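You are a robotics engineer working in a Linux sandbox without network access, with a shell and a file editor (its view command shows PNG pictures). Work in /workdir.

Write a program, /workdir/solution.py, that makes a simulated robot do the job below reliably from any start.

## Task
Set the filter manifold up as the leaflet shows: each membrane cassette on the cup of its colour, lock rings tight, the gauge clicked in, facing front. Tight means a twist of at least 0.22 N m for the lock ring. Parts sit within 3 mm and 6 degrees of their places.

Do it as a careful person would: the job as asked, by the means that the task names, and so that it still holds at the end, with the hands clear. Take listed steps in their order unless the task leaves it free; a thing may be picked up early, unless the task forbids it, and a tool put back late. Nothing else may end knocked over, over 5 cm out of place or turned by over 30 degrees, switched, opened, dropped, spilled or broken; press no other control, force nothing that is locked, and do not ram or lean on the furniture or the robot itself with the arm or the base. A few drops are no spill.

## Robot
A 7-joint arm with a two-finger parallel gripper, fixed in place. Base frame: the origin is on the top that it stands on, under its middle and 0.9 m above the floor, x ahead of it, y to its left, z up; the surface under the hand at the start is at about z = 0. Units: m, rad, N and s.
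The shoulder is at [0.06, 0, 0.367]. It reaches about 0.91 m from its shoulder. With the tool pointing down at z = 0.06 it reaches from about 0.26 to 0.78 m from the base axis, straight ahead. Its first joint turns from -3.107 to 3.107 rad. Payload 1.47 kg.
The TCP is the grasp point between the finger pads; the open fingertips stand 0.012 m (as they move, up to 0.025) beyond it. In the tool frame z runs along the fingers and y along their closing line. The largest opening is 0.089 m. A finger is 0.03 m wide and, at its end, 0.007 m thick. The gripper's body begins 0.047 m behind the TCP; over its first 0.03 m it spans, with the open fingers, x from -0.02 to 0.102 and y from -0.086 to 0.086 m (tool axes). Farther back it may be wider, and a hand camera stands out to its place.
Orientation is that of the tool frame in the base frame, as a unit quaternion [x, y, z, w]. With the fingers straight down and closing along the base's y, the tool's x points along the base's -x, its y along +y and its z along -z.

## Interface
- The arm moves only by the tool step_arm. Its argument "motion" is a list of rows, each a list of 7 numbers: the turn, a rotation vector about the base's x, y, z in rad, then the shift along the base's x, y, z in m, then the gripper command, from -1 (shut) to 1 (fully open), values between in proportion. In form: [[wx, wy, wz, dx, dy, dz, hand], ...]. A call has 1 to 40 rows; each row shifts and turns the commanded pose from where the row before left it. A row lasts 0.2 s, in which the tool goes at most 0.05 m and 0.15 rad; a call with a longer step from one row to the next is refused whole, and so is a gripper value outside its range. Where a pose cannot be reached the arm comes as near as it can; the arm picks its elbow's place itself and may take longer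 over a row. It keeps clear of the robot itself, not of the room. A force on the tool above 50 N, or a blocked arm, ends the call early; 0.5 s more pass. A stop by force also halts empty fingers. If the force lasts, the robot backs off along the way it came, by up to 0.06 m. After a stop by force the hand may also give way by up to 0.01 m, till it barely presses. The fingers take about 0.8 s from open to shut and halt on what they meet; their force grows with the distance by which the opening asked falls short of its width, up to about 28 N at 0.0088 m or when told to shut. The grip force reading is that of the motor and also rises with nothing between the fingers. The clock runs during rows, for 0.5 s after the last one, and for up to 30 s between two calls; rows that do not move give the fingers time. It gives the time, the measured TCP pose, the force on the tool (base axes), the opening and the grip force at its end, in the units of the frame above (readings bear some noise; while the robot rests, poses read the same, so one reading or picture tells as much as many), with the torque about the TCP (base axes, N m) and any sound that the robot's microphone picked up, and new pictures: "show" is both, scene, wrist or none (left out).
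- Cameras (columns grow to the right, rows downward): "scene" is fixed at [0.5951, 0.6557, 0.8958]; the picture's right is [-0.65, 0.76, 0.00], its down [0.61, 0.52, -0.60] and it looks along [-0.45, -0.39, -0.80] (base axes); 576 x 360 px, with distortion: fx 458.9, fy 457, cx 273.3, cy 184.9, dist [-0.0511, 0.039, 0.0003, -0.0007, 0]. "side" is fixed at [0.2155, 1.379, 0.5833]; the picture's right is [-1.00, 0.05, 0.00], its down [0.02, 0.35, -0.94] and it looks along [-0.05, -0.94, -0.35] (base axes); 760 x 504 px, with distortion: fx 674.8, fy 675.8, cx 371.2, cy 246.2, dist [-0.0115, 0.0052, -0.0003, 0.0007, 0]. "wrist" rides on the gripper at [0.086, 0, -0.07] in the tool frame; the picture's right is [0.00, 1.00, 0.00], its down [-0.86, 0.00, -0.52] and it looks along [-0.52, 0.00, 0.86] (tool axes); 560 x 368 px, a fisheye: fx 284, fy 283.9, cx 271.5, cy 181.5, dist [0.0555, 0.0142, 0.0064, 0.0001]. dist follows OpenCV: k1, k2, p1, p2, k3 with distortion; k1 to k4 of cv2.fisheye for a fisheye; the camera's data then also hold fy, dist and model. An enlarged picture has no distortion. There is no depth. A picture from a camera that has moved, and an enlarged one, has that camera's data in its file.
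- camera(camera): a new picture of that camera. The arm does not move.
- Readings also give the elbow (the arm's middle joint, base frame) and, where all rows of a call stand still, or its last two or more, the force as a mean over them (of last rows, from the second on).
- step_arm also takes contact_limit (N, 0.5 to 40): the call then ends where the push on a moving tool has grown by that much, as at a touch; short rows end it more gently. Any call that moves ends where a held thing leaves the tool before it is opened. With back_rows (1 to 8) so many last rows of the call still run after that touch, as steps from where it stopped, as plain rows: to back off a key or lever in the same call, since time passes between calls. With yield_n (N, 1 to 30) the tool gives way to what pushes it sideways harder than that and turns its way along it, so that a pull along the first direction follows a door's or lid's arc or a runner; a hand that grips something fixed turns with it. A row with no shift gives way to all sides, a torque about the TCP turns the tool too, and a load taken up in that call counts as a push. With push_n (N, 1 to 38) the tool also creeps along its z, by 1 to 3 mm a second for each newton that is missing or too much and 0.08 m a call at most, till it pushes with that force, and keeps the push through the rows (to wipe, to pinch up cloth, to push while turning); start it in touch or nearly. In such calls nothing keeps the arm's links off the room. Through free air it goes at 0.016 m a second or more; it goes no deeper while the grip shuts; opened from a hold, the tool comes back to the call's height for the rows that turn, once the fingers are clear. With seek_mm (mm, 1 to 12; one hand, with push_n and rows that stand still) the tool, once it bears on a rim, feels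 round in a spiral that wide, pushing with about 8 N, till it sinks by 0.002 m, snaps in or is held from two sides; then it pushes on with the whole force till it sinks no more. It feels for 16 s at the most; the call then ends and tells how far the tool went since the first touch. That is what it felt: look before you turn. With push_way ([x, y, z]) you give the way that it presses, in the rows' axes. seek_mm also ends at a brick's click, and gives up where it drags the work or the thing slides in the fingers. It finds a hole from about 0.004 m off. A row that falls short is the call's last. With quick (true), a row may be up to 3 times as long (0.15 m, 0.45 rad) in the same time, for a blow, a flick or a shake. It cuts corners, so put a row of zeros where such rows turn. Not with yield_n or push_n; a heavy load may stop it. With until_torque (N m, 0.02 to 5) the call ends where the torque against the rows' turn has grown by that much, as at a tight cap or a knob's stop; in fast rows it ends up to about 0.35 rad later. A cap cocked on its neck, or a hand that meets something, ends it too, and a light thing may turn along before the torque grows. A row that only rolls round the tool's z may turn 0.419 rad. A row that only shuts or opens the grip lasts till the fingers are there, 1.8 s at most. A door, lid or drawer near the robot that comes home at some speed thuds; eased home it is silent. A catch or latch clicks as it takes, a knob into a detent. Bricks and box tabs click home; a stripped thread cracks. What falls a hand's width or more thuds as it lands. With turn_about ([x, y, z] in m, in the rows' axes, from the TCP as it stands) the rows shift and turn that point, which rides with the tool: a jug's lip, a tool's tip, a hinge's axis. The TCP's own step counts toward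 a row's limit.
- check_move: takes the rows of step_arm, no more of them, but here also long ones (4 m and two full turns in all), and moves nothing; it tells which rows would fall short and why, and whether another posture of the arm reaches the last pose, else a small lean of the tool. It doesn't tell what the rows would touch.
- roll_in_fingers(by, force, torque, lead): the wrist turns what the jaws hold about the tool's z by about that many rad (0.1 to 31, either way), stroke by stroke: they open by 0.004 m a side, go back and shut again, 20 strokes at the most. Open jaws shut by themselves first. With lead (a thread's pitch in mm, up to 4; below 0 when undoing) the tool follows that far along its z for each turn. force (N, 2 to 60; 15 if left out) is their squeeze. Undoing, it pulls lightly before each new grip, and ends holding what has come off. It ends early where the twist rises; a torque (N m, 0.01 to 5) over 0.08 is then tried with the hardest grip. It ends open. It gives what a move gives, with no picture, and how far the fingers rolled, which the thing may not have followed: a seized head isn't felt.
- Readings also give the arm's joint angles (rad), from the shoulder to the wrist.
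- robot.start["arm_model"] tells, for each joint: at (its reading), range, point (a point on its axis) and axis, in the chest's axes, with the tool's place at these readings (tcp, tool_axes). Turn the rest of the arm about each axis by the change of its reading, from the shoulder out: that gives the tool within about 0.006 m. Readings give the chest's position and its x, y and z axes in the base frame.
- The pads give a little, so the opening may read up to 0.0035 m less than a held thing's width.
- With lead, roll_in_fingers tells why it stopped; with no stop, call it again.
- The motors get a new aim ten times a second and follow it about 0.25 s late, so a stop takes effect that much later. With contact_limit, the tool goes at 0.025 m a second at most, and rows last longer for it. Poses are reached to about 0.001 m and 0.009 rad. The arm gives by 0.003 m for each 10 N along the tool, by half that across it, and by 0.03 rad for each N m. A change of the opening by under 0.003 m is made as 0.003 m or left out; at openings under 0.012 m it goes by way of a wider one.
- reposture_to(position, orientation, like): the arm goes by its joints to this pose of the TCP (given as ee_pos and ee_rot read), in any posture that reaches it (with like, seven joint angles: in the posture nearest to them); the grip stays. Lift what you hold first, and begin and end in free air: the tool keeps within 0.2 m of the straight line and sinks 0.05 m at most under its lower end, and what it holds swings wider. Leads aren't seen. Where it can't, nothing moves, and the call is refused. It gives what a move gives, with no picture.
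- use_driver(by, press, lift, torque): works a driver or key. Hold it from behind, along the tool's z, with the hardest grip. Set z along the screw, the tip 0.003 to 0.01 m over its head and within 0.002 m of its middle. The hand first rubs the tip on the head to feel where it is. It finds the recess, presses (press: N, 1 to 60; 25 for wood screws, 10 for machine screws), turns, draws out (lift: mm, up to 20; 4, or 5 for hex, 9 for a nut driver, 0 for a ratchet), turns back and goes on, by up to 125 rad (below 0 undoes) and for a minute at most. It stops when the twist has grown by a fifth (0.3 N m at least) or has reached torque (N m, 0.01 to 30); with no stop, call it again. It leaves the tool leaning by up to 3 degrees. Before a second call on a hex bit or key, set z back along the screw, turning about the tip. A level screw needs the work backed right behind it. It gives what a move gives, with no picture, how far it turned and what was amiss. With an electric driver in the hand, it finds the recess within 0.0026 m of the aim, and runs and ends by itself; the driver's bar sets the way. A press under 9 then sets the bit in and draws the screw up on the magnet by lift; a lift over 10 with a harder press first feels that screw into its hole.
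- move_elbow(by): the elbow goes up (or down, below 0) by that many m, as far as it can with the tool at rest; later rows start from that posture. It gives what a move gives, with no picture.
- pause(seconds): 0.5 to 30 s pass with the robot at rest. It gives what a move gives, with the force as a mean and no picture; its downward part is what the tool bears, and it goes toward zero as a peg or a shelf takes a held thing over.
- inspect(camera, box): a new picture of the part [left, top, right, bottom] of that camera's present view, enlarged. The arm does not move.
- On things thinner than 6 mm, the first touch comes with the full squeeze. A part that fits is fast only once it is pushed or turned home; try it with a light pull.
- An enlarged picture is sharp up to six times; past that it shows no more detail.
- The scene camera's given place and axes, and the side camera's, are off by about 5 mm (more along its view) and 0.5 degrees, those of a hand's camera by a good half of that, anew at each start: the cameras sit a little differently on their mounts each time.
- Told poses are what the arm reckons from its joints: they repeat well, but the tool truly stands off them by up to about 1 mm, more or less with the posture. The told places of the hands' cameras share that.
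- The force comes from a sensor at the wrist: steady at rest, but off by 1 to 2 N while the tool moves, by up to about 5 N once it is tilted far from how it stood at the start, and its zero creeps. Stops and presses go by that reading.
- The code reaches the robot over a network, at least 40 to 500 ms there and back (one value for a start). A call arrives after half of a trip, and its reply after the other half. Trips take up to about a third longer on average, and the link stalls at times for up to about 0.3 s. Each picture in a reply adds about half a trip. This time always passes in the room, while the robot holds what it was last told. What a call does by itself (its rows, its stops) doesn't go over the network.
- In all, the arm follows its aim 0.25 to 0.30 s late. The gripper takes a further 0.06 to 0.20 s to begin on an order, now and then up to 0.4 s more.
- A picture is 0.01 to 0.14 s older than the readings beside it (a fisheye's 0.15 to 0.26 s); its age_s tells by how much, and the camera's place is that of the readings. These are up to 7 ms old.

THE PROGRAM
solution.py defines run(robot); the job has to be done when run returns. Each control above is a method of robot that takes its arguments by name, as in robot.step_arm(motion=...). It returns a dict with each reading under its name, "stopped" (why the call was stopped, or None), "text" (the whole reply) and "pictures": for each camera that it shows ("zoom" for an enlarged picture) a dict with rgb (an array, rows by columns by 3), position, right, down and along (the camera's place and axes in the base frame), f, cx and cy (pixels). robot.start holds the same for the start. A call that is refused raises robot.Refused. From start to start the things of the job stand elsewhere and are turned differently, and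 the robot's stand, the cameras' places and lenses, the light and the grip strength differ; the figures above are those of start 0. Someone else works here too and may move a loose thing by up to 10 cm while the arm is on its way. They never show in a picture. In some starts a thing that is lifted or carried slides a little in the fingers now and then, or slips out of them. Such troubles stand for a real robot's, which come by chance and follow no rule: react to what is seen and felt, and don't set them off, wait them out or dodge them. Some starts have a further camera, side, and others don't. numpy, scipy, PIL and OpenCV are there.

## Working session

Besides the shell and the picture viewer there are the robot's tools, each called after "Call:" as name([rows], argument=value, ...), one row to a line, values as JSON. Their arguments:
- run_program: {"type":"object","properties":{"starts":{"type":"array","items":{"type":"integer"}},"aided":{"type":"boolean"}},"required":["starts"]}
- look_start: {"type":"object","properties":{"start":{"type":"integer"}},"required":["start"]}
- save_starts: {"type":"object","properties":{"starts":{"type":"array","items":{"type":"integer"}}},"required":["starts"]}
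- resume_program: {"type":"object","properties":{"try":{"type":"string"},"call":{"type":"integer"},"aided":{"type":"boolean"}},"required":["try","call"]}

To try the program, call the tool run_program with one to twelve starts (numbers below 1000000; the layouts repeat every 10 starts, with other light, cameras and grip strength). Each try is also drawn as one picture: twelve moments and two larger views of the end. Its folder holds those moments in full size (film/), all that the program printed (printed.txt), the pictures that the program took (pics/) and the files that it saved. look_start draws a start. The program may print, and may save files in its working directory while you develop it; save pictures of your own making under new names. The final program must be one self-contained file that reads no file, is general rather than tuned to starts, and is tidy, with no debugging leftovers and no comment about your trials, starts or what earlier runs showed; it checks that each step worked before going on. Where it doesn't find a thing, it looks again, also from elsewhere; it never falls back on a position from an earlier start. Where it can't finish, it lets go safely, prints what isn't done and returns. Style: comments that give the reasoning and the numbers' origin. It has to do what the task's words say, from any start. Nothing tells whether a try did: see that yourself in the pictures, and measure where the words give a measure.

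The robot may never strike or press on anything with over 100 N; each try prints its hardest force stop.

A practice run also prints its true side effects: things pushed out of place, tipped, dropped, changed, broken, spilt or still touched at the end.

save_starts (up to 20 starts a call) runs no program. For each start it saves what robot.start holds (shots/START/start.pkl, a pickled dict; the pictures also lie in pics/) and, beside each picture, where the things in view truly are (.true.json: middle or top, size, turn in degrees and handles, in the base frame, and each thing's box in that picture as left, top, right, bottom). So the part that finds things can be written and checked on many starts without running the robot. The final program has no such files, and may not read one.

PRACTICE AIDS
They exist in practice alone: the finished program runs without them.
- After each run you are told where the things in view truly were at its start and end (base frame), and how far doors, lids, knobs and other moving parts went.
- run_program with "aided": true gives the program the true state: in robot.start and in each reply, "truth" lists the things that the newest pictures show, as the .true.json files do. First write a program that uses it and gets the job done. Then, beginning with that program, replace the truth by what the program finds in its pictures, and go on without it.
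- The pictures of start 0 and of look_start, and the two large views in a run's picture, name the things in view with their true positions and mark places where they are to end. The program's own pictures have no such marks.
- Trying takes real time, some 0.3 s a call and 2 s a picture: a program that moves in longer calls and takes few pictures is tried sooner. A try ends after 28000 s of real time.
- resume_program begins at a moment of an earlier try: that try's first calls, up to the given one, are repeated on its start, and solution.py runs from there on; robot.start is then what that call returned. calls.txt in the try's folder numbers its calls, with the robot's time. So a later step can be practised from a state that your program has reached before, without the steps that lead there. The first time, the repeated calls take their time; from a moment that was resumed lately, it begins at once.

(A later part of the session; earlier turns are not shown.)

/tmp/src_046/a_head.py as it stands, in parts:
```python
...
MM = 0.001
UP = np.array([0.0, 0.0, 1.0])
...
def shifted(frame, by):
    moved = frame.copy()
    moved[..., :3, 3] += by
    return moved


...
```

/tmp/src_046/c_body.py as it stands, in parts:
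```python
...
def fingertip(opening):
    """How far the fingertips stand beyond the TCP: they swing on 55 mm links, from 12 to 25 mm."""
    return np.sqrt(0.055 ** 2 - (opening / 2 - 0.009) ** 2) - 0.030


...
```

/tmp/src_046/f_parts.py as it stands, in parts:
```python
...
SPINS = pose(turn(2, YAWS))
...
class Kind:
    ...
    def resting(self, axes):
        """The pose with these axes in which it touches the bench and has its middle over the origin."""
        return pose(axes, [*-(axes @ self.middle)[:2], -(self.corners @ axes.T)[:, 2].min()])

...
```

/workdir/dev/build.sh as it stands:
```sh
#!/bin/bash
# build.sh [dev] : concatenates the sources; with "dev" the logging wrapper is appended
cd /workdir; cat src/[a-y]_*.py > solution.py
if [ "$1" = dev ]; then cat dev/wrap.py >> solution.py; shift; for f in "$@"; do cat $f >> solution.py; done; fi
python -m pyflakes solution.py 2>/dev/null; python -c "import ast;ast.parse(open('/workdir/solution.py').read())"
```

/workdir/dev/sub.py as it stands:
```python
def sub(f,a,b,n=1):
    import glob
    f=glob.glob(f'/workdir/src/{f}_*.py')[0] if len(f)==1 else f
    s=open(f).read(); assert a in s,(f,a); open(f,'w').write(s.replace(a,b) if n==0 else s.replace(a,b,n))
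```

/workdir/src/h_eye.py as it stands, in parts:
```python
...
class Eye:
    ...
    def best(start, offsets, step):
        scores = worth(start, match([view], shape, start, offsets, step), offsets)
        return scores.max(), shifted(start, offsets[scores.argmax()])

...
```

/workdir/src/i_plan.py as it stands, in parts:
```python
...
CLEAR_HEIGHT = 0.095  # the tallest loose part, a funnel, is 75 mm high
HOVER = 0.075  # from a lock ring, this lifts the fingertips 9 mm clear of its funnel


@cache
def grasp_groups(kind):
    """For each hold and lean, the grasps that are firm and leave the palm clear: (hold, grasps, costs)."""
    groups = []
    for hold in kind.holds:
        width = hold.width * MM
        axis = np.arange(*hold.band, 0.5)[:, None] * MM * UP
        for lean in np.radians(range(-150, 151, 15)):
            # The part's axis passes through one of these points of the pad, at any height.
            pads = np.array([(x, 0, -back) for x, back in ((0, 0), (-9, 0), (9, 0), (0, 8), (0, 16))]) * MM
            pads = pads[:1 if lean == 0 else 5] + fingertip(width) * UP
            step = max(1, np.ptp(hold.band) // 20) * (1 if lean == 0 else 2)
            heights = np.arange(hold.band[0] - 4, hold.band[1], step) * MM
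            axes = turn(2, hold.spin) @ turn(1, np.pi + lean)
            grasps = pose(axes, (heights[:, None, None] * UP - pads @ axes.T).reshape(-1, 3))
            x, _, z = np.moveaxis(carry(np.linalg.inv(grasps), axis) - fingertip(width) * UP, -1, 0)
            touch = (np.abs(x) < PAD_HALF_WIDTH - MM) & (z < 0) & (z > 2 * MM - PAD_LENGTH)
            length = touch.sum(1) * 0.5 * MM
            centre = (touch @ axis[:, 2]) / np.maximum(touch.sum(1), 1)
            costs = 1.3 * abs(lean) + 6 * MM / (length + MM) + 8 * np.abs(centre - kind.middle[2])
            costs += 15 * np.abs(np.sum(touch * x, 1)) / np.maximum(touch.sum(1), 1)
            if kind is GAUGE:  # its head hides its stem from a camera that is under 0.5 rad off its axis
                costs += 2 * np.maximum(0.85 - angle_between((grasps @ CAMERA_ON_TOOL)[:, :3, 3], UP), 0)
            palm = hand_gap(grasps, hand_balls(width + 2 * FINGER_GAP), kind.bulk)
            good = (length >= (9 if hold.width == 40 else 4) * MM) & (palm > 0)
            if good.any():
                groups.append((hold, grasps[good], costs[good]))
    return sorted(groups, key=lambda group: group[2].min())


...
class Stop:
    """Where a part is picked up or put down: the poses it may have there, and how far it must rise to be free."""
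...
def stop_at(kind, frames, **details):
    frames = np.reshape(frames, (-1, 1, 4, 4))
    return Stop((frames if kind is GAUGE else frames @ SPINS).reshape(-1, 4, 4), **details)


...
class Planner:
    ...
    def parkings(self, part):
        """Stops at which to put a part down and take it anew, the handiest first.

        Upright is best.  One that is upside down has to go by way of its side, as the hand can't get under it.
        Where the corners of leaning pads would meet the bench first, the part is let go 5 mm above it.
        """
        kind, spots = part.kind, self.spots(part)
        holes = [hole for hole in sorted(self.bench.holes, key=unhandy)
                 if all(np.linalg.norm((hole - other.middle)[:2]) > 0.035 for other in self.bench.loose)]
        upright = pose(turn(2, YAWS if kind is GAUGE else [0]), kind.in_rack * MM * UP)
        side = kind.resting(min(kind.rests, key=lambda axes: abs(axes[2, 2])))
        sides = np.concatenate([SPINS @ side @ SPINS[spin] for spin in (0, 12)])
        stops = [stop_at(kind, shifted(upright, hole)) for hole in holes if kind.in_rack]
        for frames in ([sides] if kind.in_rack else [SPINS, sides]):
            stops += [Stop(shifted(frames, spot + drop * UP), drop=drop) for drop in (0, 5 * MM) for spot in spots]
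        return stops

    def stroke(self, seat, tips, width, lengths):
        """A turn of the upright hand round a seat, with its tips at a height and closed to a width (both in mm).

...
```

```bash
cd /workdir; cat src/c_body.py; sed -n 1,175p src/f_parts.py
```

```text
# ---------------------------------------------------------------------------------------------
# Room to move.  The robot is a set of balls (x, y, z, radius), everything else boxes and drums.
# The sizes are from the robot's description and from measuring it in the fixed cameras' pictures.
# ---------------------------------------------------------------------------------------------
FULL_OPENING = 0.0888
PAD_HALF_WIDTH, PAD_LENGTH, PAD_THICKNESS = 15 * MM, 38 * MM, 7 * MM
ARM_BALLS = [np.array(link) * MM for link in (
    [(0, 0, -80, 46), (0, 0, -35, 46), (0, 0, 0, 50), (0, 45, 0, 50)],
    [(0, 92, 0, 44), (0, 92, 55, 44), (0, 92, 110, 44), (0, 45, 110, 44), (0, 0, 115, 44), (0, 0, 175, 44)],
    [(10, 0, -60, 44), (52, 25, 0, 44), (52, -30, 0, 44)],
    [(0, -75, 0, 42), (-40, -70, 45, 40), (-77, -65, 90, 40), (-77, 0, 100, 42), (-77, 0, 165, 39)],
    [(0, 0, -135, 39), (0, -28, -100, 37), (0, -48, -55, 35), (0, -48, 0, 38)],
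    [(0, 0, 0, 39), (0, 27, 0, 38), (-38, 14, 20, 40), (-76, 0, -5, 41), (-76, 0, 50, 40)])]


@dataclass(eq=False)
class Solid:
    """A box with these half sizes, or a drum (radius, half height), to be kept `margin` clear."""
    frame: np.ndarray
    half: tuple
    margin: float = 2 * MM

    def distance(self, points):
        p = np.abs((points - self.frame[:3, 3]) @ self.frame[:3, :3])
        x, y, z = p[..., 0], p[..., 1], p[..., 2]
        over = [a - b for a, b in zip((np.hypot(x, y), z) if len(self.half) == 2 else (x, y, z), self.half)]
        outside = np.sqrt(sum(np.maximum(o, 0) ** 2 for o in over))
        return outside + np.minimum(np.maximum.reduce(over), 0) - self.margin


def box(frame, low, high, margin=2 * MM):
    low, high = np.array(low, float), np.array(high, float)
    return Solid(frame @ pose(place=(low + high) / 2), tuple((high - low) / 2), margin)


def drum(frame, radius, low, high, margin=2 * MM):
    return Solid(frame @ pose(place=[0, 0, (low + high) / 2]), (radius, (high - low) / 2), margin)


# The stand: plate, foot, flange, column and mast, with the margins that the robot's controller keeps.
STAND = [box(pose(), (-0.14, -0.125, 0.064), (0.135, 0.215, 0.10), 5 * MM),
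         drum(pose(), 0.11, 0, 0.064, 9 * MM),
         drum(pose(place=[0.06, 0, 0]), 0.063, 0.10, 0.112, 9 * MM),
         drum(pose(place=[0.06, 0, 0]), 0.047, 0.10, 0.30, 9 * MM),
         drum(pose(place=[-0.11, 0.175, 0]), 0.03, 0.10, 0.55, 15 * MM),
         drum(pose(place=[-0.11, 0.175, 0]), 0.08, 0.55, 0.85, 15 * MM)]
BENCH = box(pose(), (-3, -3, -1), (3, 3, 0), 1.9 * MM)


def fingertip(opening):
    """How far the fingertips stand beyond the TCP: they swing on 55 mm links, from 12 to 25 mm."""
    return np.sqrt(0.055 ** 2 - (opening / 2 - 0.009) ** 2) - 0.030


def hand_balls(opening):
    """The gripper and its camera in the tool frame.  Corners that matter are balls of radius 0."""
    y, z = opening / 2 / MM, fingertip(opening) / MM
    finger = [(x, y + 3.5, z - back, 3.5) for x in (-11.5, -4, 4, 11.5) for back in (3.5, 14, 24, 34.5)]
    finger += [(x, y + out, z, 0) for x in (-15, -7, 0, 7, 15) for out in (0, 7)]
    finger += [(0, y + 7, z - back, 7) for back in (16, 28, 40)]
    finger += [(x, y + 14, z - back, 0) for x in (-7, 7) for back in (9, 24, 39)]
    finger += [(0, y + 10 + 9 * k, z - 44 - 10 * k, 9) for k in range(4)]
    finger += [(0, y / 2 + 36, z / 2 - 84, 10)]
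    body = [(x, y, -57, 10) for x in (-12, 0, 12) for y in range(-42, 43, 14)]
    body += [(0, y, -78, 26) for y in (-27, 0, 27)] + [(0, y, -105, 33) for y in (-19, 19)]
    body += [(0, 0, -135, 41), (0, 0, -170, 40), (0, -43, -163, 11), (-40, 0, -92, 15), (-40, 0, -110, 15)]
    body += [(-55, y, z, 0) for y in (-18, 18) for z in (-80, -122)]
    camera = [(x, y, z, 0) for x, z in ((75, -76), (97, -63), (110, -85), (88, -98)) for y in (-13, 13)]
    camera += [(92.5, 0, -81, 14), (50, 0, -130, 7), (65, 0, -115, 7), (78, 0, -102, 7)]
    return np.r_[finger, np.array(finger) * [1, -1, 1, 1], body, camera] * MM


def as_balls(points):
    return np.c_[points, np.zeros(len(points))]


def gap(centres, radii, solids, far=0.06):
    """The least distance of each set of balls (... x n x 3) from the solids, counted up to `far`."""
    least = np.full(centres.shape[:-2], far)
    middle = centres.mean(-2)
    spread = np.linalg.norm(centres - middle[..., None, :], axis=-1).max(-1) + radii.max()
    for solid in solids:
        near = solid.distance(middle) - spread < least
        if near.any():
            least[near] = np.minimum(least[near], (solid.distance(centres[near]) - radii).min(-1))
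    return least


def hand_gap(tools, balls, solids):
    batches = np.array_split(tools.reshape(-1, 4, 4), tools.size // 4000 + 1)  # small batches save memory
    gaps = [gap(carry(batch, balls[:, :3]), balls[:, 3], solids) for batch in batches]
    return np.concatenate(gaps).reshape(tools.shape[:-2])


def arm_gap(joints, balls, solids):
    """The least distance of the arm from the solids and from itself; `balls` ride on the tool."""
    frames = link_frames(joints)
    large = balls[(balls[:, 3] >= 9 * MM) & (balls[:, 2] > -0.15) & (balls[:, 3] != 10 * MM)]
    links = [(carry(frame, b[:, :3]), b[:, 3]) for frame, b in zip(frames[:6] + frames[7:], ARM_BALLS + [large])]

    def joined(*numbers):
        return (np.concatenate([links[i][0] for i in numbers], -2), np.concatenate([links[i][1] for i in numbers]))

    least = gap(*joined(2, 3, 4, 5), solids)
    for (a, ra), (b, rb) in ((joined(0, 1), joined(4, 5, 6)), (joined(3, 4), joined(6))):
        apart = np.linalg.norm(a[..., :, None, :] - b[..., None, :, :], axis=-1) - ra[:, None] - rb
        least = np.minimum(least, apart.min((-1, -2)) - 6 * MM)
    return least


def crowding(distance, roomy):
    """A cost that is 0 from `roomy` on, 1 at a touch and infinite beyond it."""
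    return np.where(distance < 0, np.inf, (1 - np.minimum(distance / roomy, 1)) ** 2)


def rough_postures(tools, now):
    """All postures for tool poses (... x 4 x 4) and their costs, with no regard to obstacles.

    The wrist is tried all round the tool's axis.  Near the stand only a wrist that is turned
    sideways or inward reaches; elsewhere the plain posture with the elbow up is the cheapest.
    """
    outward = np.einsum("...i,...ij->...j", tools[..., :3, 3] - SHOULDER, tools[..., :3, :3])
    last_joint = np.radians(np.arange(0, 360, 8)) - np.arctan2(outward[..., 1], outward[..., 0])[..., None]
    q = solve_joints(tools[..., None, :, :], last_joint).reshape(*tools.shape[:-2], 4 * 45, 7)
    cost = crowding(joint_room(q) - 0.03, 0.25)
    valid = np.isfinite(cost)
    frames = link_frames(q[valid])
    cost[valid] += angle_between(frames[3][:, :3, 1], np.cross(UP, frames[4][:, :3, 3] - SHOULDER))
    cost[valid] += 0.15 * np.abs(q[valid][:, [2, 4]]).sum(1) + 0.1 * np.abs(q[valid] - now).max(1, initial=0)
    return q, cost


def posture_path(tools, balls, solids, now):
    """The best posture for a short move through `tools`, as (cost, joints at each pose)."""
    q, cost = rough_postures(tools[-1], now)
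    order = np.argsort(cost)[:min(30, np.isfinite(cost).sum())]
    if not len(order):
        return np.inf, None
    path = [q[order]]
    for tool in tools[-2::-1]:
        path.insert(0, follow(np.nan_to_num(path[0]), tool))
    cost = cost[order] + crowding(joint_room(np.array(path)).min(0) - 0.02, 0.25)
    path = np.nan_to_num(path)
    cost += 0.5 * np.abs(np.diff(path[..., :6], axis=0)).max((0, 2), initial=0)
    cost += 2 * crowding(arm_gap(path, balls, solids).min(0), 0.03)
    cost += 2 * crowding(agility(path).min(0) - 0.02, 0.05)  # under 0.03 the controller may stall
    return cost.min(), path[:, cost.argmin()]


def detours(start, goal):
    """Postures worth going by: both ends raised, and plain ones high over the bench."""
    nodes = []
    for joints in (start, goal):
        tool = link_frames(joints)[-1]
        bearing = np.arctan2(tool[1, 3], tool[0, 3] - SHOULDER[0])
        nodes += [[bearing, -0.3, 0, bend, 0, np.pi + 0.3 - bend, joints[6]] for bend in (2.2, 2.5)]
        nodes += [[bearing, -0.45, 0, 2.3, *joints[4:]], [joints[0], joints[1] / 2, joints[2], 2.2, *joints[4:]]]
        for rise in (0.04, 0.08, 0.14, 0.22):
            postures, costs = rough_postures(shifted(tool, rise * UP), joints)
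            if np.isfinite(costs).any():
                joints = min(postures[np.isfinite(costs)], key=lambda q: np.linalg.norm(q - joints))
                nodes.append(joints)
    return np.array(nodes)


def route(start, goal, balls, solids, floor, scatter=0.0):
    """Waypoints between two postures, joined by straight moves in joint space; None if there are none.

    It is the shortest way through a small graph of detours, to which `scatter` adds random ones.
    Away from its ends the hand keeps 25 mm from everything and above `floor`.
    """
    def room(joints):
        tools = link_frames(joints)[-1]
        lowest = (carry(tools, balls[:, :3])[..., 2] - balls[:, 3]).min(-1)
        return np.minimum(hand_gap(tools, balls, solids), arm_gap(joints, balls, solids)), lowest, tools[:, :3, 3]

    end_room, end_low, ends = room(np.array([start, goal]))

    def clear(joints):
        free, lowest, places = room(joints)
        away = np.linalg.norm(places[:, None] - ends, axis=-1)
        aside = np.linalg.norm(places[:, None, :2] - ends[:, :2], axis=-1)
        needed = np.minimum(0.025, (np.minimum(end_room, 0.01) - 3 * MM + 0.1 * away).min(1))
        return (free >= needed) & (lowest >= np.minimum(floor, (end_low - 0.01 + aside).min(1)))

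    def passable(a, b):
        steps = np.linspace(a, b, int(np.abs(b - a).max() / 0.035) + 2)
        return clear(steps[::8]).all() and clear(steps).all()

    nodes = detours(start, goal)
    if scatter:
        nodes = np.r_[nodes, np.random.default_rng().normal(np.tile(nodes, (4, 1)), scatter)]
    nodes = nodes[(joint_room(nodes) > 0.02) & (agility(nodes) > 0.04)]
    nodes = [start, goal, *nodes[clear(nodes)]]
    queue, done = [(0.0, 0.0, [0])], set()
    while queue:
        _, length, path = heapq.heappop(queue)
        here = path[-1]
        if here in done or (len(path) > 1 and not passable(nodes[path[-2]], nodes[here])):
            continue
        if here == 1:
            return [nodes[i] for i in path[1:]]
        done.add(here)
        for i in set(range(len(nodes))) - done:
            so_far = length + np.abs(nodes[i] - nodes[here]).max() + 0.3
            heapq.heappush(queue, (so_far + np.abs(goal - nodes[i]).max(), so_far, path + [i]))
    return None


# ---------------------------------------------------------------------------------------------
# The parts, measured in enlarged pictures.  Each has its origin under its foot and z up its axis.
# ---------------------------------------------------------------------------------------------
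SUPPORT_SHAPE = [Lathe([(0, 0), (5, 0), (5, 14), (16, 14), (16, 34), (14, 34), (12.8, 32.8), (12.8, 30), (0, 30)],
                       [(16.1, 34.1), (13.9, 34.1), (12.9, 33), (12.9, 29.9), (16.1, 14.9), (5, 1)],
                       [(16.1, 15, 34), (5, 1, 14)])]
CASSETTE_SHAPE = [Lathe([(0, 0), (12.5, 0), (12.5, 10.3), (11.8, 11), (0, 11)],
                        [(9.07, 11.2), (12.52, 10.15), (12.53, 0.6)], [(12.53, 0.6, 10)])]
# A funnel is clear, but only the near halves of its lines show well, and the top one all round.
FUNNEL_SECTION = [(0, 0), (18.5, 0), (18.5, 9), (14.5, 9), (14.5, 66), (0, 66)]
FUNNEL_RIMS = [(18.55, 0.85), (18.65, 9.5), (14.6, 74.7)]
FUNNEL_SHAPE = [Lathe(FUNNEL_SECTION, FUNNEL_RIMS + [(14.8, 25.9 + 9 * k) for k in range(6)], [(14.6, 10, 75)])]
FUNNEL_SILHOUETTE = [Lathe(FUNNEL_SECTION, FUNNEL_RIMS, [(14.6, 10, 75), (18.6, 0, 9)])]
RING_SHAPE = [Lathe([(22, 0), (26, 0), (26, 30), (25, 31), (15.2, 31), (15.2, 25), (22, 25)],
                    [(26, 30.1), (15.2, 30.55), (25.85, 0), (21.5, 1)], [(26, 0, 30)])]
GAUGE_SECTION = [(0, 0), (19, 0), (20, 1), (20, 19), (19, 20), (0, 20)]
GAUGE_SHAPE = [Lathe([(0, 0), (4, 0), (4, 12), (8, 12), (8, 24), (0, 24)],
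                     [(4, 1), (8, 12.2)], [(4, 1, 12), (7.9, 12, 23)]),
               Lathe(GAUGE_SECTION, [(19.05, 0), (20, 19.05), (18, 20.25)], [(20, 1, 19)],
                     pose(turn(0, np.pi / 2), [0, 10 * MM, 43 * MM]))]
# Held by its faces, its rims run along the pads' own edges and tell nothing.
GAUGE_EDGE_ON = [GAUGE_SHAPE[0], Lathe(GAUGE_SECTION, [], [(20, 1, 19)], GAUGE_SHAPE[1].frame)]
CUP_SHAPE = [Lathe([(0, 47), (21, 47), (21, 75), (18, 75), (16.5, 73.3), (16.5, 62.7), (7, 62.7), (5.6, 61), (0, 61)],
                   [(21.1, 74.5), (18, 74.9), (16.5, 73.3), (6.95, 62.85), (5.5, 61.2), (21.2, 61.2), (21.2, 47.4)],
                   [(21.2, 48, 74)])]
PORT_SHAPE = [Lathe([(4.2, 38), (9, 38), (9, 54), (5.7, 54), (4.2, 52.5)],
                    [(9, 53.5), (5.6, 54), (4.4, 52.6)], [(9, 42, 53)])]
YAWS = np.radians(range(0, 360, 15))
SPINS = pose(turn(2, YAWS))


def drums(*sizes, frame=pose()):
    return [drum(frame, *np.array(size) * MM) for size in sizes]


def placed(things, frame):
    """Copies of lathes or solids whose frames were given in `frame`."""
    copies = [copy.copy(thing) for thing in things]
    for thing in copies:
        thing.frame = frame @ thing.frame
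    return copies


@dataclass(frozen=True)
class Hold:
    """A way to hold a part, in mm: the width between the pads, the stretch of the part's axis beside
    which they may bear, and the hand's turn about that axis (for a part that isn't round)."""
    width: float
    band: tuple
    spin: float = 0.0


@dataclass(eq=False)
class Kind:
    """A kind of part.  Heights are those of its foot above the bench, in mm."""
    name: str
    shape: list
    bulk: list
    skin: list  # circles on its surface at which its shade is read
    shades: tuple
    holds: tuple
    rests: tuple  # the ways it can lie on the bench, the upright one first if it has one
    seat: float  # when fitted
    release: float  # when let go: the pads can't follow a support or cassette into its recess
    entry: float  # when just clear of what it goes into or over
    clarity: float  # the least share of its outline that shows as an edge in an enlarged picture
    in_rack: float = 0  # in a hole of the rack; 0 if it has no stem

    @property
    def rough(self):
        """Its shape in a wide picture, in which a funnel's lines are too fine to show."""
        return FUNNEL_SILHOUETTE if self.shape is FUNNEL_SHAPE else self.shape

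    @cached_property
    def corners(self):
        """Points round the ends and the middle of each of its drums."""
        a = np.radians(range(0, 360, 30))
        ring = np.concatenate([np.c_[np.cos(a), np.sin(a), 0 * a + z] for z in (-1, 0, 1)])
        return np.concatenate([carry(d.frame, ring * np.array(d.half)[[0, 0, 1]]) for d in self.bulk])

    @cached_property
    def middle(self):
        return np.array([0, 0, self.corners[:, 2].max() / 2])

    @cached_property
    def size(self):
        return np.linalg.norm(self.corners - self.middle, axis=1).max()

    def resting(self, axes):
        """The pose with these axes in which it touches the bench and has its middle over the origin."""
        return pose(axes, [*-(axes @ self.middle)[:2], -(self.corners @ axes.T)[:, 2].min()])

    @cached_property
    def standing(self):
        """The poses in which it stands upright over the origin, on the bench or in the rack."""
        return list(pose(turn(2, YAWS[:12] if len(self.holds) > 1 else [0]), self.in_rack * MM * UP))

    @cached_property
    def lying(self):
        """The other poses in which it can rest over the origin."""
        return [self.resting(turn(2, yaw) @ axes) for axes in self.rests if axes[2, 2] < 0.99
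                for yaw in (YAWS if axes[2, 2] > -0.99 else [0])]


def leans(*degrees):
    return tuple(turn(1, np.radians(degrees)))


COLOURS = {"red": 0, "yellow": 45, "blue": 220}  # hues in degrees
SUPPORT = Kind("support", SUPPORT_SHAPE, drums((5, 0, 14), (16, 14, 34)), [(15, 34.1), (16.1, 24)], ("grey",),
               (Hold(32, (14, 34)),), leans(52, 90, 180), seat=49, release=56, entry=75, clarity=0.55, in_rack=6)
CASSETTE = Kind("cassette", CASSETTE_SHAPE, drums((12.5, 0, 11)), [(11, 11.1), (12.6, 5)], tuple(COLOURS),
                (Hold(25, (0.5, 10.5)),), leans(0, 90, 180), seat=79, release=82.2, entry=83, clarity=0.6)
FUNNEL = Kind("funnel", FUNNEL_SHAPE, drums((18.5, 0, 9), (14.4, 9, 75)), [(14.4, 40)], ("grey",),
              (Hold(29, (13, 74)),), leans(0, 93.5, 180), seat=83.5, release=84.5, entry=90, clarity=0.38)
RING = Kind("lock ring", RING_SHAPE, drums((26, 0, 31)), [(20.5, 31.1), (26.1, 15)], ("dark", "grey"),
            (Hold(52, (1, 30)),), leans(0, 90, 180), seat=69, release=75, entry=159, clarity=0.5)
GAUGE = Kind("gauge", GAUGE_SHAPE, drums((4, 0, 12), (8, 12, 24)) + drums((20, 0, 20), frame=GAUGE_SHAPE[1].frame),
             [(8.1, 18)], ("dark", "grey", "yellow", "red"),
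             tuple(Hold(*((40, (37, 49)) if k % 2 else (20, (26, 60))), k * np.pi / 2) for k in range(4)),
             (turn(0, np.pi / 2), *leans(112)), seat=42, release=42, entry=54, clarity=0.48, in_rack=8)
ORDER = (SUPPORT, CASSETTE, FUNNEL, RING, GAUGE)  # the leaflet's steps
MANIFOLD_BULK = [box(pose(), np.array(low) * MM, np.array(high) * MM) for low, high in (
    ((-155, -16, 0), (155, 16, 44)), ((-175, -5, 20), (-155, 5, 38)),
    ((-138, -48, 0), (-112, 48, 18)), ((112, -48, 0), (138, 48, 18)))]
CUP_SPACING, PORT_OFFSET = 90 * MM, 142 * MM
HOLE_SPACING, RACK_WIDTH, RACK_HEIGHT = 60 * MM, 52 * MM, 20 * MM


@dataclass(eq=False)
class Part:
    kind: Kind
    frame: np.ndarray
    shade: str

    @property
    def middle(self):
        return carry(self.frame, [self.kind.middle])[0]


@dataclass(eq=False)
class Seat:
    """A cup (named by its colour) or the gauge's port, and the kinds of part that have been fitted on it."""
    name: str
    frame: np.ndarray
    stack: list = field(default_factory=list)
    fast: bool = False  # its ring is tight, or its gauge clicked in

    def place_of(self, height):
        return shifted(self.frame, height * MM * UP)

    def fitted(self, kind):
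        """The pose of a part on it.  A ring rests on its thread until it is screwed down."""
        return self.place_of(kind.release if kind is RING and not self.fast else kind.seat)

    def takes(self, part):
        """Whether a part sits right.  Of the task's 3 mm and 6 degrees, some is kept for the error of measuring.

        Sideways there is more leeway: a part that is upright and right down can only be within its 1.3 mm of play.
        """
        kind, local = part.kind, np.linalg.inv(self.frame) @ part.frame
        askew = max(angle_between(local[:3, axis], np.eye(3)[axis]) for axis in ((1, 2) if kind is GAUGE else (2,)))
        return (askew < np.radians(4.5) and np.hypot(*local[:2, 3]) < 4.5 * MM
                and kind.seat - 2.4 < local[2, 3] / MM < (kind.release if kind is RING else kind.seat) + 2.4
                and all(earlier in self.stack for earlier in ORDER[:ORDER.index(kind)] if kind is not GAUGE)
                and (kind is not CASSETTE or part.shade == self.name))

    @property
    def span(self):
        """The heights between which it shows, with what is on it."""
        tops = [kind.seat * MM + 2 * kind.middle[2] for kind in self.stack]
        return (0.038, max([0.054, *tops])) if self.name == "port" else (0.047, max([0.075, *tops]))
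```

```bash
cd /workdir; sed -n 175,290p src/f_parts.py; cat src/j_scout.py
```

```text
    @property
    def middle(self):
        return self.frame[:3, 3] + np.mean(self.span) * UP

    @property
    def size(self):
        return np.hypot(np.ptp(self.span) / 2, 0.021 if self.stack or self.name != "port" else 0.01)

    @property
    def layers(self):
        """The (shape, pose) of the seat itself and of each part on it."""
        own = PORT_SHAPE if self.name == "port" else CUP_SHAPE
        return [(own, self.frame)] + [(kind.shape, self.fitted(kind)) for kind in self.stack]

    @property
    def shape(self):
        return [lathe for shape, frame in self.layers for lathe in placed(shape, np.linalg.inv(self.frame) @ frame)]

    @property
    def solids(self):
        own = drums((9, 40, 54) if self.name == "port" else (21.2, 40, 75), frame=self.frame)
        return own + [solid for kind in self.stack for solid in placed(kind.bulk, self.fitted(kind))]


class Fence:
    """The room in which the hand may move.  The shelf over the back of the bench is out of the camera's
    sight, so the hand keeps to the convex hull of the work (plus its own 0.17 m) and 0.55 m round the column."""
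    WAYS = turn(2, np.radians(range(0, 360, 15)))[:, :, 0]

    def __init__(self, points):
        self.reach = np.max([self.WAYS @ SHOULDER + 0.55] + [self.WAYS @ point + 0.17 for point in points], 0)

    def distance(self, points):
        return (self.reach - points @ self.WAYS.T).min(-1)


class Bench:
    """What is known of the bench.  The manifold's x points to its port, and its front is on its -y side."""

    def __init__(self):
        self.leaflets, self.seats, self.loose = [], [], []
        self.holes = []  # places on the bench under the rack's holes
        self.places = []  # wherever a thing of the job is or has been
        self.fixtures = []  # the manifold's body and the rack
        self.screens = []  # the fixtures and the leaflets
        self.bare = np.zeros((0, 4))  # spots of empty bench, with the room round each

    def update(self):
        """Work out the fixtures anew.  The rack is known piece by piece from its holes."""
        self.fixtures = placed(MANIFOLD_BULK, self.seats[1].frame) if self.seats else []
        for hole in self.holes:
            nearest = sorted(self.holes, key=lambda other: np.linalg.norm(other - hole))[:2]
            half = np.array([HOLE_SPACING, RACK_WIDTH, RACK_HEIGHT]) / 2
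            self.fixtures.append(Solid(pose(in_line(nearest)[:3, :3], hole + half * UP), tuple(half)))
        self.screens[:] = self.fixtures + self.leaflets

    def set_leaflets(self, leaflets):
        self.leaflets = leaflets or self.leaflets
        self.update()

    def set_manifold(self, places, names):
        """Note where the cups and, last, the port are."""
        known = {seat.name: seat for seat in self.seats}
        self.seats = [known.get(name) or Seat(name, pose()) for name in names]
        for seat, place in zip(self.seats, places):
            seat.frame = pose(in_line(places[:3])[:3, :3], place)
        self.places += list(places)
        self.update()

    def add(self, part):
        self.loose.append(part)
        self.places.append(part.middle)
        hole = part.frame[:3, 3] * [1, 1, 0]
        if part.frame[2, 2] > 0.99 and abs(part.frame[2, 3] / MM - part.kind.in_rack) < 3 < part.kind.in_rack:
            self.holes = [other for other in self.holes if np.linalg.norm(other - hole) > HOLE_SPACING / 2] + [hole]
            self.update()

    def seats_for(self, kind):
        return self.seats[3:] if kind is GAUGE else self.seats[:3]

    def steps_left(self):
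        """The (kind, seat) that are still to do, in the leaflet's order."""
        return [(kind, seat) for kind in ORDER for seat in self.seats_for(kind)
                if kind not in seat.stack or kind in (RING, GAUGE) and not seat.fast]

    def missing(self, kind):
        """How many parts of a kind are neither fitted nor known to lie somewhere."""
        known = sum(kind in seat.stack for seat in self.seats) + sum(part.kind is kind for part in self.loose)
        return max((1 if kind is GAUGE else 3) - known, 0)

    def shades_sought(self, kind):
        """The shades that a missing part can have: there is one cassette of each colour."""
        known = [part.shade for part in self.loose if part.kind is kind]
        known += [seat.name for seat in self.seats if kind in seat.stack]
        return [name for name in kind.shades if kind is not CASSETTE or name not in known]

    def lacks(self, part):
        return part.shade in self.shades_sought(part.kind)

    def things(self, without=None):
        return (self.screens + [solid for seat in self.seats for solid in seat.solids]
                + [solid for part in self.loose if part is not without for solid in placed(part.kind.bulk, part.frame)])

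    def solids(self, without=None):
        return self.things(without) + STAND + [BENCH, Fence(self.places)]

    def shapes(self, near, without=None):
        """The (shape, frame) that may hide something at a point, but for the one in the frame `without`."""
        shapes = [(seat.shape, seat.frame) for seat in self.seats] + [(p.kind.shape, p.frame) for p in self.loose]
        return [(shape, frame) for shape, frame in shapes
                if frame is not without and np.linalg.norm((frame[:3, 3] - near)[:2]) < 0.11]


# ---------------------------------------------------------------------------------------------
# Taking stock of the bench.
# ---------------------------------------------------------------------------------------------
SWEEP_HEIGHT = 0.31  # keeps the fingertips 30 mm above a leaflet that hasn't been found yet


def stations(point):
    """Tool poses that have the camera look at a point from all round, 40 degrees off the vertical:
    steep enough to see past neighbours, flat enough to show a clear funnel's lines apart."""
    level = SPINS[::2, :3, :3] @ turn(1, np.pi)
    sight = level @ [-np.sin(0.7), 0, np.cos(0.7)]
    return np.concatenate([pose(axes, point - distance * sight - axes @ CAMERA_ON_TOOL[:3, 3])
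                           for axes in (level, level @ turn(1, -0.35)) for distance in (0.25, 0.32)])


class Scout:
    def __init__(self, arm, eye, bench):
        self.arm, self.eye, self.bench = arm, eye, bench
        self.background = None  # the bench's clutter without the loose parts

    def go_to(self, tool, floor=CLEAR_HEIGHT):
        balls, solids = hand_balls(self.arm.opening), self.bench.solids()
        cost, joints = posture_path(tool[None], balls, solids, self.arm.joints)
        return np.isfinite(cost) and self.arm.travel(joints[0], balls, solids, floor)

    def sweep(self, aside):
        """Wide pictures of all that the arm reaches: an arc looking inward at the stand, then one looking out."""
        self.arm.grip(FULL_OPENING)
        arcs = [(bearing, 0.33, np.pi) for bearing in range(-80, 81, 40)]
        arcs += [(bearing, 0.36, 0.2) for bearing in np.linspace(90, -90, 9)]
        views = []
        for bearing, radius, spin in arcs:
            way = turn(2, np.radians(bearing + aside))
            tool = pose(way @ turn(2, spin) @ turn(1, np.pi), way @ [radius, 0, SWEEP_HEIGHT] + [SHOULDER[0], 0, 0])
            if self.go_to(tool, SWEEP_HEIGHT - 0.025):
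                views.append(self.eye.wide())
        return views

    def face(self, shape, frame, middle, earlier):
        """Go to where the camera sees a shape well, from another side than in the `earlier` views."""
        balls, solids = hand_balls(self.arm.opening), self.bench.solids()
        tools = stations(middle)
        tools = tools[(hand_gap(tools, balls, solids) > 0.01) & (tools[:, 2, 3] > CLEAR_HEIGHT + 0.025)]
        sights = middle - (tools @ CAMERA_ON_TOOL)[:, :3, 3]
        costs = rough_postures(tools, self.arm.joints)[1].min(-1, initial=np.inf) + 6 * np.linalg.norm(sights, axis=1)
        for view in earlier:
            costs += 5 * np.maximum(0.9 - angle_between(sights, middle - view.eye), 0)
        if shape is GAUGE_SHAPE:  # from the side, its dial can't be told from its back
            costs += 12 * np.maximum(0.4 - np.abs(unit(sights) @ frame[:3, 1]), 0)
        others = self.bench.shapes(middle, frame)
        for i in np.flatnonzero(np.isfinite(costs)):
            share = self.eye.view_from(tools[i], self.arm.opening).outline(shape, frame, 6 * MM, others)[2]
            costs[i] += 4 * (1 - share)
        return any(np.isfinite(costs[i]) and self.go_to(tools[i]) for i in np.argsort(costs)[:6])

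    def spins_over(self, seat):
        """Postures with the hand upright 60 mm over a seat that differ only in the last joint, by thirds of a turn."""
        balls, solids = hand_balls(self.arm.opening), self.bench.solids()
        tools = shifted(seat.frame, (seat.span[1] + 0.06) * UP) @ SPINS[::3] @ pose(turn(1, np.pi))
        cost, path = min((posture_path(tool[None], balls, solids, self.arm.joints) for tool in tools),
                         key=lambda found: found[0])
        spins = np.array([[*path[0, :6], angle] for angle in (-2.1, 0, 2.1)]) if np.isfinite(cost) else []
        return [q for q in spins if hand_gap(link_frames(q[None])[-1], balls, solids) > 5 * MM
                and arm_gap(q[None], balls, solids) > 0]

    def calibrate(self):
        """Measure the cups, the port and the camera's mount in five views; False if they aren't seen.

        Turning only the last joint keeps the arm's own error the same, and so shows to 0.1 mm where the tool's
        axis lies in the picture.  The views from the side tell the camera's turn about that axis.
        """
        def look(posture):
            sides.append(self.eye.view_from(self.arm.tool, self.arm.opening))
            return [(posture, i, self.eye.close(seat.middle, seat.size + 0.01)) for i, seat in enumerate(seats)
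                    if sides[-1].shows(seat.middle + grid(0.02, 0.02), 10).mean() > 0.8]

        seats, sides, shots = self.bench.seats, [], []
        for joints in self.spins_over(seats[1]):
            if self.arm.travel(joints, hand_balls(self.arm.opening), self.bench.solids(), CLEAR_HEIGHT):
                shots += look(0)
        for posture in range(1, 6 - len(sides)):
            if self.face(seats[1].shape, seats[1].frame, seats[1].middle, sides):
                shots += look(posture)
        heights = np.array([np.mean(seat.span) * UP for seat in seats])
        for reach in (9, 2):
            sightings = []
            for posture, i, view in shots:
                (shape, frame), *others = seats[i].layers + self.bench.shapes(seats[i].middle, seats[i].frame)
                ways = (view.frame[:3, :3] * [1, 1, 2]).T  # the camera may be off the most along its view
                _, frame = climb([view], shape, frame, [(reach, 1.5), (1.5, 0.5)], ways, others)
                frame, quality = refine([view], shape, frame, freedom(3, 3, 0), others)
                if quality > 0.55:
                    sightings.append((posture, i, view, frame[:3, 3] + heights[i]))
            if len(sightings) < 6:
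                return False
            middles = np.array([seat.frame[:3, 3] * [1, 1, 0] for seat in seats]) + heights
            self.bench.set_manifold(self.eye.calibrate(sightings, middles) - heights, [seat.name for seat in seats])
        return True

    def find_seats(self):
        """Sweep till the manifold is found and measured, if need be again from in between; returns the views."""
        views = []
        for aside in (0, 11, -6):
            views += self.sweep(aside)
            self.bench.set_leaflets(find_leaflets(views))
            found = find_manifold(views, busy_spots(clutter(views)))
            if found:
                frame, colours = found
                places = carry(frame, np.outer([-CUP_SPACING, 0, CUP_SPACING, PORT_OFFSET], [1, 0, 0]))
                self.bench.set_manifold(places, [*colours, "port"])
                if self.calibrate():
                    self.bench.set_leaflets(find_leaflets(views))  # now with the camera's true mount
                    return views
        raise Failed("the manifold was not found")

    def survey(self):
        """Find the leaflets, the manifold and the parts, which stand upright to begin with."""
        self.arm.move(shifted(self.arm.tool, max(SWEEP_HEIGHT + 0.02 - self.arm.tool[2, 3], 0) * UP), step=0.04)
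        views = self.find_seats()
        for aside, reach in ((None, 0.55), (17, 0.7), (-9, 2.0)):  # the parts are laid out beside the manifold
            if self.sought():
                if aside:
                    views = self.sweep(aside) + views[:14]
                    self.bench.set_leaflets(find_leaflets(views))
                spots = busy_spots(clutter(views))
                near = np.linalg.norm(spots - self.bench.seats[1].frame[:3, 3], axis=1) < reach
                self.take_stock(views, spots[near], [], fallen=False)
        self.background = clutter(views)
        places = [part.frame[:3, 3] for part in self.bench.loose]
        self.bench.bare = bare_spots(self.background, places + [seat.frame[:3, 3] for seat in self.bench.seats])
        for place in places:
            self.background[np.linalg.norm(MAP - place, axis=-1) < 0.05] = 0.15

    def sought(self):
        """The kinds of which a part is missing, the plainest to see first, as they rule out their places."""
        return [kind for kind in (CASSETTE, RING, SUPPORT, GAUGE, FUNNEL) if self.bench.missing(kind)]

    def circle(self, place):
        """Wide pictures of a place on the bench from four sides."""
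        self.arm.grip(FULL_OPENING)
        views, place = [], place * [1, 1, 0]
        while len(views) < 4 and self.face(RING_SHAPE, pose(place=place), place + 0.03 * UP, views):
            views.append(self.eye.wide())
        return views

    def search(self, near):
        """Look for missing parts where the bench has changed, and ever further round the place of the trouble.

        A part may have been moved by 0.1 m, and one that has fallen may have rolled anywhere.
        """
        manifold, views, rejected = self.bench.seats[1].frame[:3, 3], [], []
        for look, where, centre, reach in ((self.circle, near, near, 0.14), (self.sweep, 6, near, 0.3),
                                           (self.circle, manifold, manifold, 0.24), (self.sweep, -11, near, 2.0)):
            if self.sought():
                views += look(where)
                cells = clutter(views)
                away = np.linalg.norm((MAP - centre)[..., :2], axis=-1)
                cells = np.where(away < reach, cells, np.minimum(cells, cells - self.background + 0.2))
                cells[(away > 2.5 * reach) | (Fence(self.bench.places).distance(MAP) < 0.06 - 0.1 * reach)] = 0
                self.take_stock(views, busy_spots(cells), rejected, fallen=True)
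            if where is manifold:
                for kind in self.sought():
                    for seat in self.bench.seats_for(kind):
                        if self.bench.missing(kind) and kind not in seat.stack:
                            self.look_on(seat, kind)

    def take_stock(self, views, spots, rejected, fallen):
        """Look for missing parts at some spots of the views, leaving out the places that have been `rejected`."""
        for kind in self.sought():
            for frame in self.candidates(views, kind, spots, rejected, fallen):
                if self.bench.missing(kind) and self.vacant(kind, frame, rejected):
                    part = self.confirm(kind, frame, fallen)
                    if part:
                        self.bench.add(part)
                    else:
                        rejected.append(Part(kind, frame, ""))

    def vacant(self, kind, frame, rejected):
        middle = carry(frame, [kind.middle])[0]
        taken = self.bench.loose + [part for part in rejected if part.kind is kind]
        return (all(solid.distance(middle) > -MM for solid in self.bench.things() + STAND[:2])
                and all(np.linalg.norm((part.middle - middle)[:2]) > 0.015 for part in taken))

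    def candidates(self, views, kind, spots, rejected, fallen):
        def suits(frame):
            share = 0.06 if kind is CASSETTE else 0.4  # at a rough pose the thin coloured rim is mostly missed
            return (self.vacant(kind, frame, rejected)
                    and shade(views, kind.shape, frame, kind.skin, share) in self.bench.shades_sought(kind))

        holes, most = self.bench.holes, self.bench.missing(kind) + 3
        if kind is GAUGE and not fallen:  # it stands next to the supports
            spots = [2 * a - b for a, b in permutations(holes, 2) if np.linalg.norm(a - b) < 0.07] or spots
        found = scan(views, kind.rough, kind.middle, kind.standing + kind.lying * fallen, spots, suits, most)
        if fallen and kind.in_rack:
            found += scan(views, kind.rough, kind.middle, kind.lying, [h + RACK_HEIGHT * UP for h in holes], suits, 2)
        return foremost(found, most)

    def confirm(self, kind, frame, fallen):
        """Look closely at what may be a part, from a second side if in doubt; returns it if it is one."""
        views, middle = [], carry(frame, [kind.middle])[0]
        others = self.bench.shapes(middle)
        starts = frame @ SPINS[:24 if kind is GAUGE else 1:12]  # a gauge may face either way
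        propped = fallen and any(solid.distance(middle) < kind.size for solid in self.bench.things() + STAND[:2])
        while len(views) < 2 and self.face(kind.shape, frame, middle, views):
            views.append(self.eye.close(middle, kind.size + (0.02 if fallen else 0.014)))
            fits = [locate(views, kind, start, 12, others, np.radians(range(-16, 17, 8))) for start in starts]
            if not fallen and max(quality for _, quality in fits) < 0.4 * kind.clarity:
                break
            if len(views) == 1 and (fallen or kind is GAUGE or fits[0][1] < 1.25 * kind.clarity):
                continue
            if fallen:
                fits.append(locate_fallen(views, kind, middle, others))
            if propped and max(quality for _, quality in fits) < 1.2 * kind.clarity:
                fits.append(locate_askew(views, kind, middle, others))
            found, quality = likeliest(views, kind, fits, others)
            part = described(views, kind, found)
            # The more ways it may lie, the sooner something else fits its outline, so then its shade counts too.
            if quality > kind.clarity and (self.bench.lacks(part) or not fallen and kind is not CASSETTE):
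                return part
        return None

    def measure_seat(self, seat, *others):
        """Measure a seat from the posture in which the arm is to deal with it, so that the arm's own error cancels."""
        view = self.eye.close(seat.middle, seat.size + 0.008)
        frame = locate_seat(view, seat, [*self.bench.shapes(seat.middle, seat.frame), *others])
        if frame is not None:
            seat.frame = frame
        return frame is not None

    def look_on(self, seat, kind, in_view=False):
        """Look for a part on a seat from up to three sides; returns it, or None if it isn't there.

        One that sits right is noted on the seat's stack, any other among the loose parts.
        """
        wanted = seat.fitted(kind)
        middle = carry(wanted, [kind.middle])[0]
        views, others = [], self.bench.shapes(middle)
        for _ in range(3):
            seat.stack.append(kind)  # till more is known, the arm keeps clear of it
            if in_view and not views or self.face(kind.shape, wanted, middle, views):
                views.append(self.eye.close(middle, kind.size + (0.02 if views else 0.008)))
            seat.stack.pop()
            found, quality = locate_seated(views, kind, wanted, others) if views else (wanted, 0)
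            part = described(views, kind, found)
            if quality > 0.85 * kind.clarity and seat.takes(part):
                seat.stack.append(kind)
                return part
        if len(views) < 2:
            return None
        found, quality = likeliest(views, kind, [(found, quality), locate_askew(views, kind, middle, others)], others)
        part = described(views, kind, found)
        if quality < 0.85 * kind.clarity or not self.bench.lacks(part):
            return None
        if seat.takes(part):
            seat.stack.append(kind)
        else:
            self.bench.add(part)
        return part

    def audit(self, near):
        """Make sure that the seats round a place of trouble are still there, with their parts on them."""
        for seat in self.bench.seats:
            if np.linalg.norm((seat.middle - near)[:2]) < 0.12 and not seat.fast:
                sides = []
                while len(sides) < 3 and self.face(seat.shape, seat.frame, seat.middle, sides):
                    if self.measure_seat(seat):
                        break
                    sides.append(self.eye.view_from(self.arm.tool, self.arm.opening))
                else:
                    self.find_seats()
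                while seat.stack and not self.look_on(seat, seat.stack.pop(), in_view=not sides):
                    continue
```

```bash
cd /workdir; cat dev/sub.py; cat > /tmp/e1.py <<'EOF'
exec(open('/workdir/dev/sub.py').read())
sub('i','''            pads = np.array([(x, 0, -back) for x, back in ((0, 0), (-9, 0), (9, 0), (0, 8), (0, 16))]) * MM
            pads = pads[:1 if lean == 0 else 5] + fingertip(width) * UP
''','''            pads = np.array([(x, 0, -back) for x, back in PAD_POINTS[:1 if lean == 0 else None]]) * MM
            pads += fingertip(width) * UP
''')
sub('i','''            # The part's axis passes through one of these points of the pad, at any height.
''','')
sub('i','''HOVER = 0.075  # from a lock ring, this lifts the fingertips 9 mm clear of its funnel
''','''HOVER = 0.075  # from a lock ring, this lifts the fingertips 9 mm clear of its funnel
# A part's axis passes through one of these points of the pad: mm across it, and back from its tip.
PAD_POINTS = ((0, 0), (-9, 0), (9, 0), (0, 8), (0, 16), (-12, 7), (12, 7))
''')
sub('i','''        side = kind.resting(min(kind.rests, key=lambda axes: abs(axes[2, 2])))
        sides = np.concatenate([SPINS @ side @ SPINS[spin] for spin in (0, 12)])
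        stops = [stop_at(kind, shifted(upright, hole)) for hole in holes if kind.in_rack]
        for frames in ([sides] if kind.in_rack else [SPINS, sides]):
            stops += [Stop(shifted(frames, spot + drop * UP), drop=drop) for drop in (0, 5 * MM) for spot in spots]
        return stops
''','''        stops = [stop_at(kind, shifted(upright, hole)) for hole in holes if kind.in_rack]
        for axes in kind.rests:
            ways_round = SPINS[:24 if abs(axes[2, 2]) < 0.99 else 1:12, None]
            frames = (SPINS @ kind.resting(axes) @ ways_round).reshape(-1, 4, 4)
            stops += [Stop(shifted(frames, spot + drop * UP), drop=drop) for drop in DROPS for spot in spots]
        return stops
''')
sub('i','''# A part's axis passes through one of these points of the pad: mm''','''DROPS = (0, 5 * MM, 9 * MM)  # a pad that leans by 45 degrees has a corner 11 mm below its middle
# A part's axis passes through one of these points of the pad: mm''')
sub('i','''        Upright is best.  One that is upside down has to go by way of its side, as the hand can't get under it.
        Where the corners of leaning pads would meet the bench first, the part is let go 5 mm above it.
''','''        The nearer to upright the better.  One that is upside down has to go by way of its side, as the hand
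        can't get under it, and one in a tight corner may first have to be moved as it lies.  Where the corners
        of leaning pads would meet the bench first, the part is let go a little above it.
''')
EOF
python /tmp/e1.py; dev/build.sh dev; cat dev/env.py | head -40; (python dev/chain.py 046_start56/s0318.pkl .357 .171 c > /tmp/c1.txt 2>&1 &) ; python dev/chain.py '046_start53/s01[0-9][0-9].pkl' .40 -.30 c; cat /tmp/c1.txt
```

```text
def sub(f,a,b,n=1):
    import glob
    f=glob.glob(f'/workdir/src/{f}_*.py')[0] if len(f)==1 else f
    s=open(f).read(); assert a in s,(f,a); open(f,'w').write(s.replace(a,b) if n==0 else s.replace(a,b,n))
import pickle,glob,json,sys,time
sys.path.insert(0,'/workdir/dev'); from mont import mont; import L
exec(''.join(open(f).read() for f in sorted(glob.glob('/workdir/src/[a-y]_*.py'))))
np.set_printoptions(precision=4,suppress=True,linewidth=200)
def zview(f,mount):
    c=pickle.load(open(f,'rb')); return View(c,c['w'],mount)
def overlay(v,items,k=1,spacing=1.5*MM,others=()):
    im=cv2.resize(v.rgb[...,::-1].copy(),None,fx=k,fy=k,interpolation=cv2.INTER_CUBIC)
    for shape,frame in items:
        P,n,s=v.outline(shape,frame,spacing,others)
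        for u in v.project(P): cv2.circle(im,tuple(int(round(a*8)) for a in (u+.5)*k-.5),8,(0,255,0),-1,cv2.LINE_AA,3)
    return im

def survey(n,mount=None): return [View(p,p['width'],pose() if mount is None else mount) for p in pickle.load(open(L.SURV[n],'rb'))]
def pic(run,no,mount=None):
    d=glob.glob(f'/workdir/runs/{run}*')[0]; p=pickle.load(open(f'{d}/v{no:03d}.pkl','rb')); p['rgb']=cv2.imdecode(p['rgb'],-1)
    v=View(p,p['w'],p['mount'] if mount is None else mount); v.p=p; v.no=no; return v
def fits(run): return pickle.load(open(glob.glob(f'/workdir/runs/{run}*')[0]+'/fits.pkl','rb'))
def show(ims,cols=4,size=380):
    cv2.imwrite('/workdir/dev/v.png',mont([cv2.resize(i,None,fx=size/max(i.shape),fy=size/max(i.shape),interpolation=cv2.INTER_AREA) for i in ims],cols))
KINDS={k.name:k for k in ORDER}
_w=open('/workdir/dev/wrap.py').read(); exec(_w[_w.index('def _load'):_w.index('_fit = Job.fit')])
class _FakeRobot:
    class Refused(Exception): pass
def job_from(f):
    S=pickle.load(open(glob.glob('/workdir/runs/'+f)[0],'rb')); r=_FakeRobot(); t=link_frames(S['joints'])[-1]
    r.start={'ee_pos':t[:3,3],'ee_rot':Rotation.from_matrix(t[:3,:3]).as_quat(),'joint angles':S['joints'],'grip_width':S['opening']}
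    r.camera=lambda camera:{'pictures':{'wrist':dict(S['lens'],rgb=np.zeros((368,560,3),np.uint8))}}
    j=Job(r); _load(j,S); return j,S
Traceback (most recent call last):
  File "/workdir/dev/chain.py", line 4, in <module>
    for kind in [KINDS[k] for k in sys.argv[4].split(',')] if len(sys.argv)>4 else ORDER:
                 ~~~~~^^^
KeyError: 'c'Traceback (most recent call last):
  File "/workdir/dev/chain.py", line 4, in <module>
    for kind in [KINDS[k] for k in sys.argv[4].split(',')] if len(sys.argv)>4 else ORDER:
                 ~~~~~^^^
KeyError: 'c'
```

```bash
cd /workdir; (python dev/chain.py 046_start56/s0318.pkl .357 .171 cassette > /tmp/c1.txt 2>&1 &) ; python dev/chain.py '046_start53/s01[0-9][0-9].pkl' .40 -.30 cassette; sleep 30; cat /tmp/c1.txt
```

```text
cassette tilt 90 yaw 0.3: park(w25 lean 75 drop 0 tilt 90) park(w25 lean 75 drop 0 tilt 90) park(w25 lean 75 drop 0 tilt 90) park(w25 lean 75 drop 0 tilt 90) LOOP 41s
cassette tilt 90 yaw 2.0: park(w25 lean 45 drop 0 tilt 90) park(w25 lean 45 drop 0 tilt 90) park(w25 lean 45 drop 0 tilt 90) park(w25 lean 45 drop 0 tilt 90) LOOP 35s
cassette tilt 180 yaw 0: park(w25 lean 120 drop 9 tilt 90) park(w25 lean 75 drop 0 tilt 90) park(w25 lean 75 drop 0 tilt 90) park(w25 lean 75 drop 0 tilt 90) LOOP 38s
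cassette tilt 90 yaw 0.3: park(w25 lean 90 drop 0 tilt 90) park(w25 lean 45 drop 0 tilt 90) park(w25 lean 30 drop 0 tilt 90) park(w25 lean 30 drop 0 tilt 90) LOOP 37s
cassette tilt 90 yaw 2.0: NONE 18s
cassette tilt 180 yaw 0: NONE 19s
```

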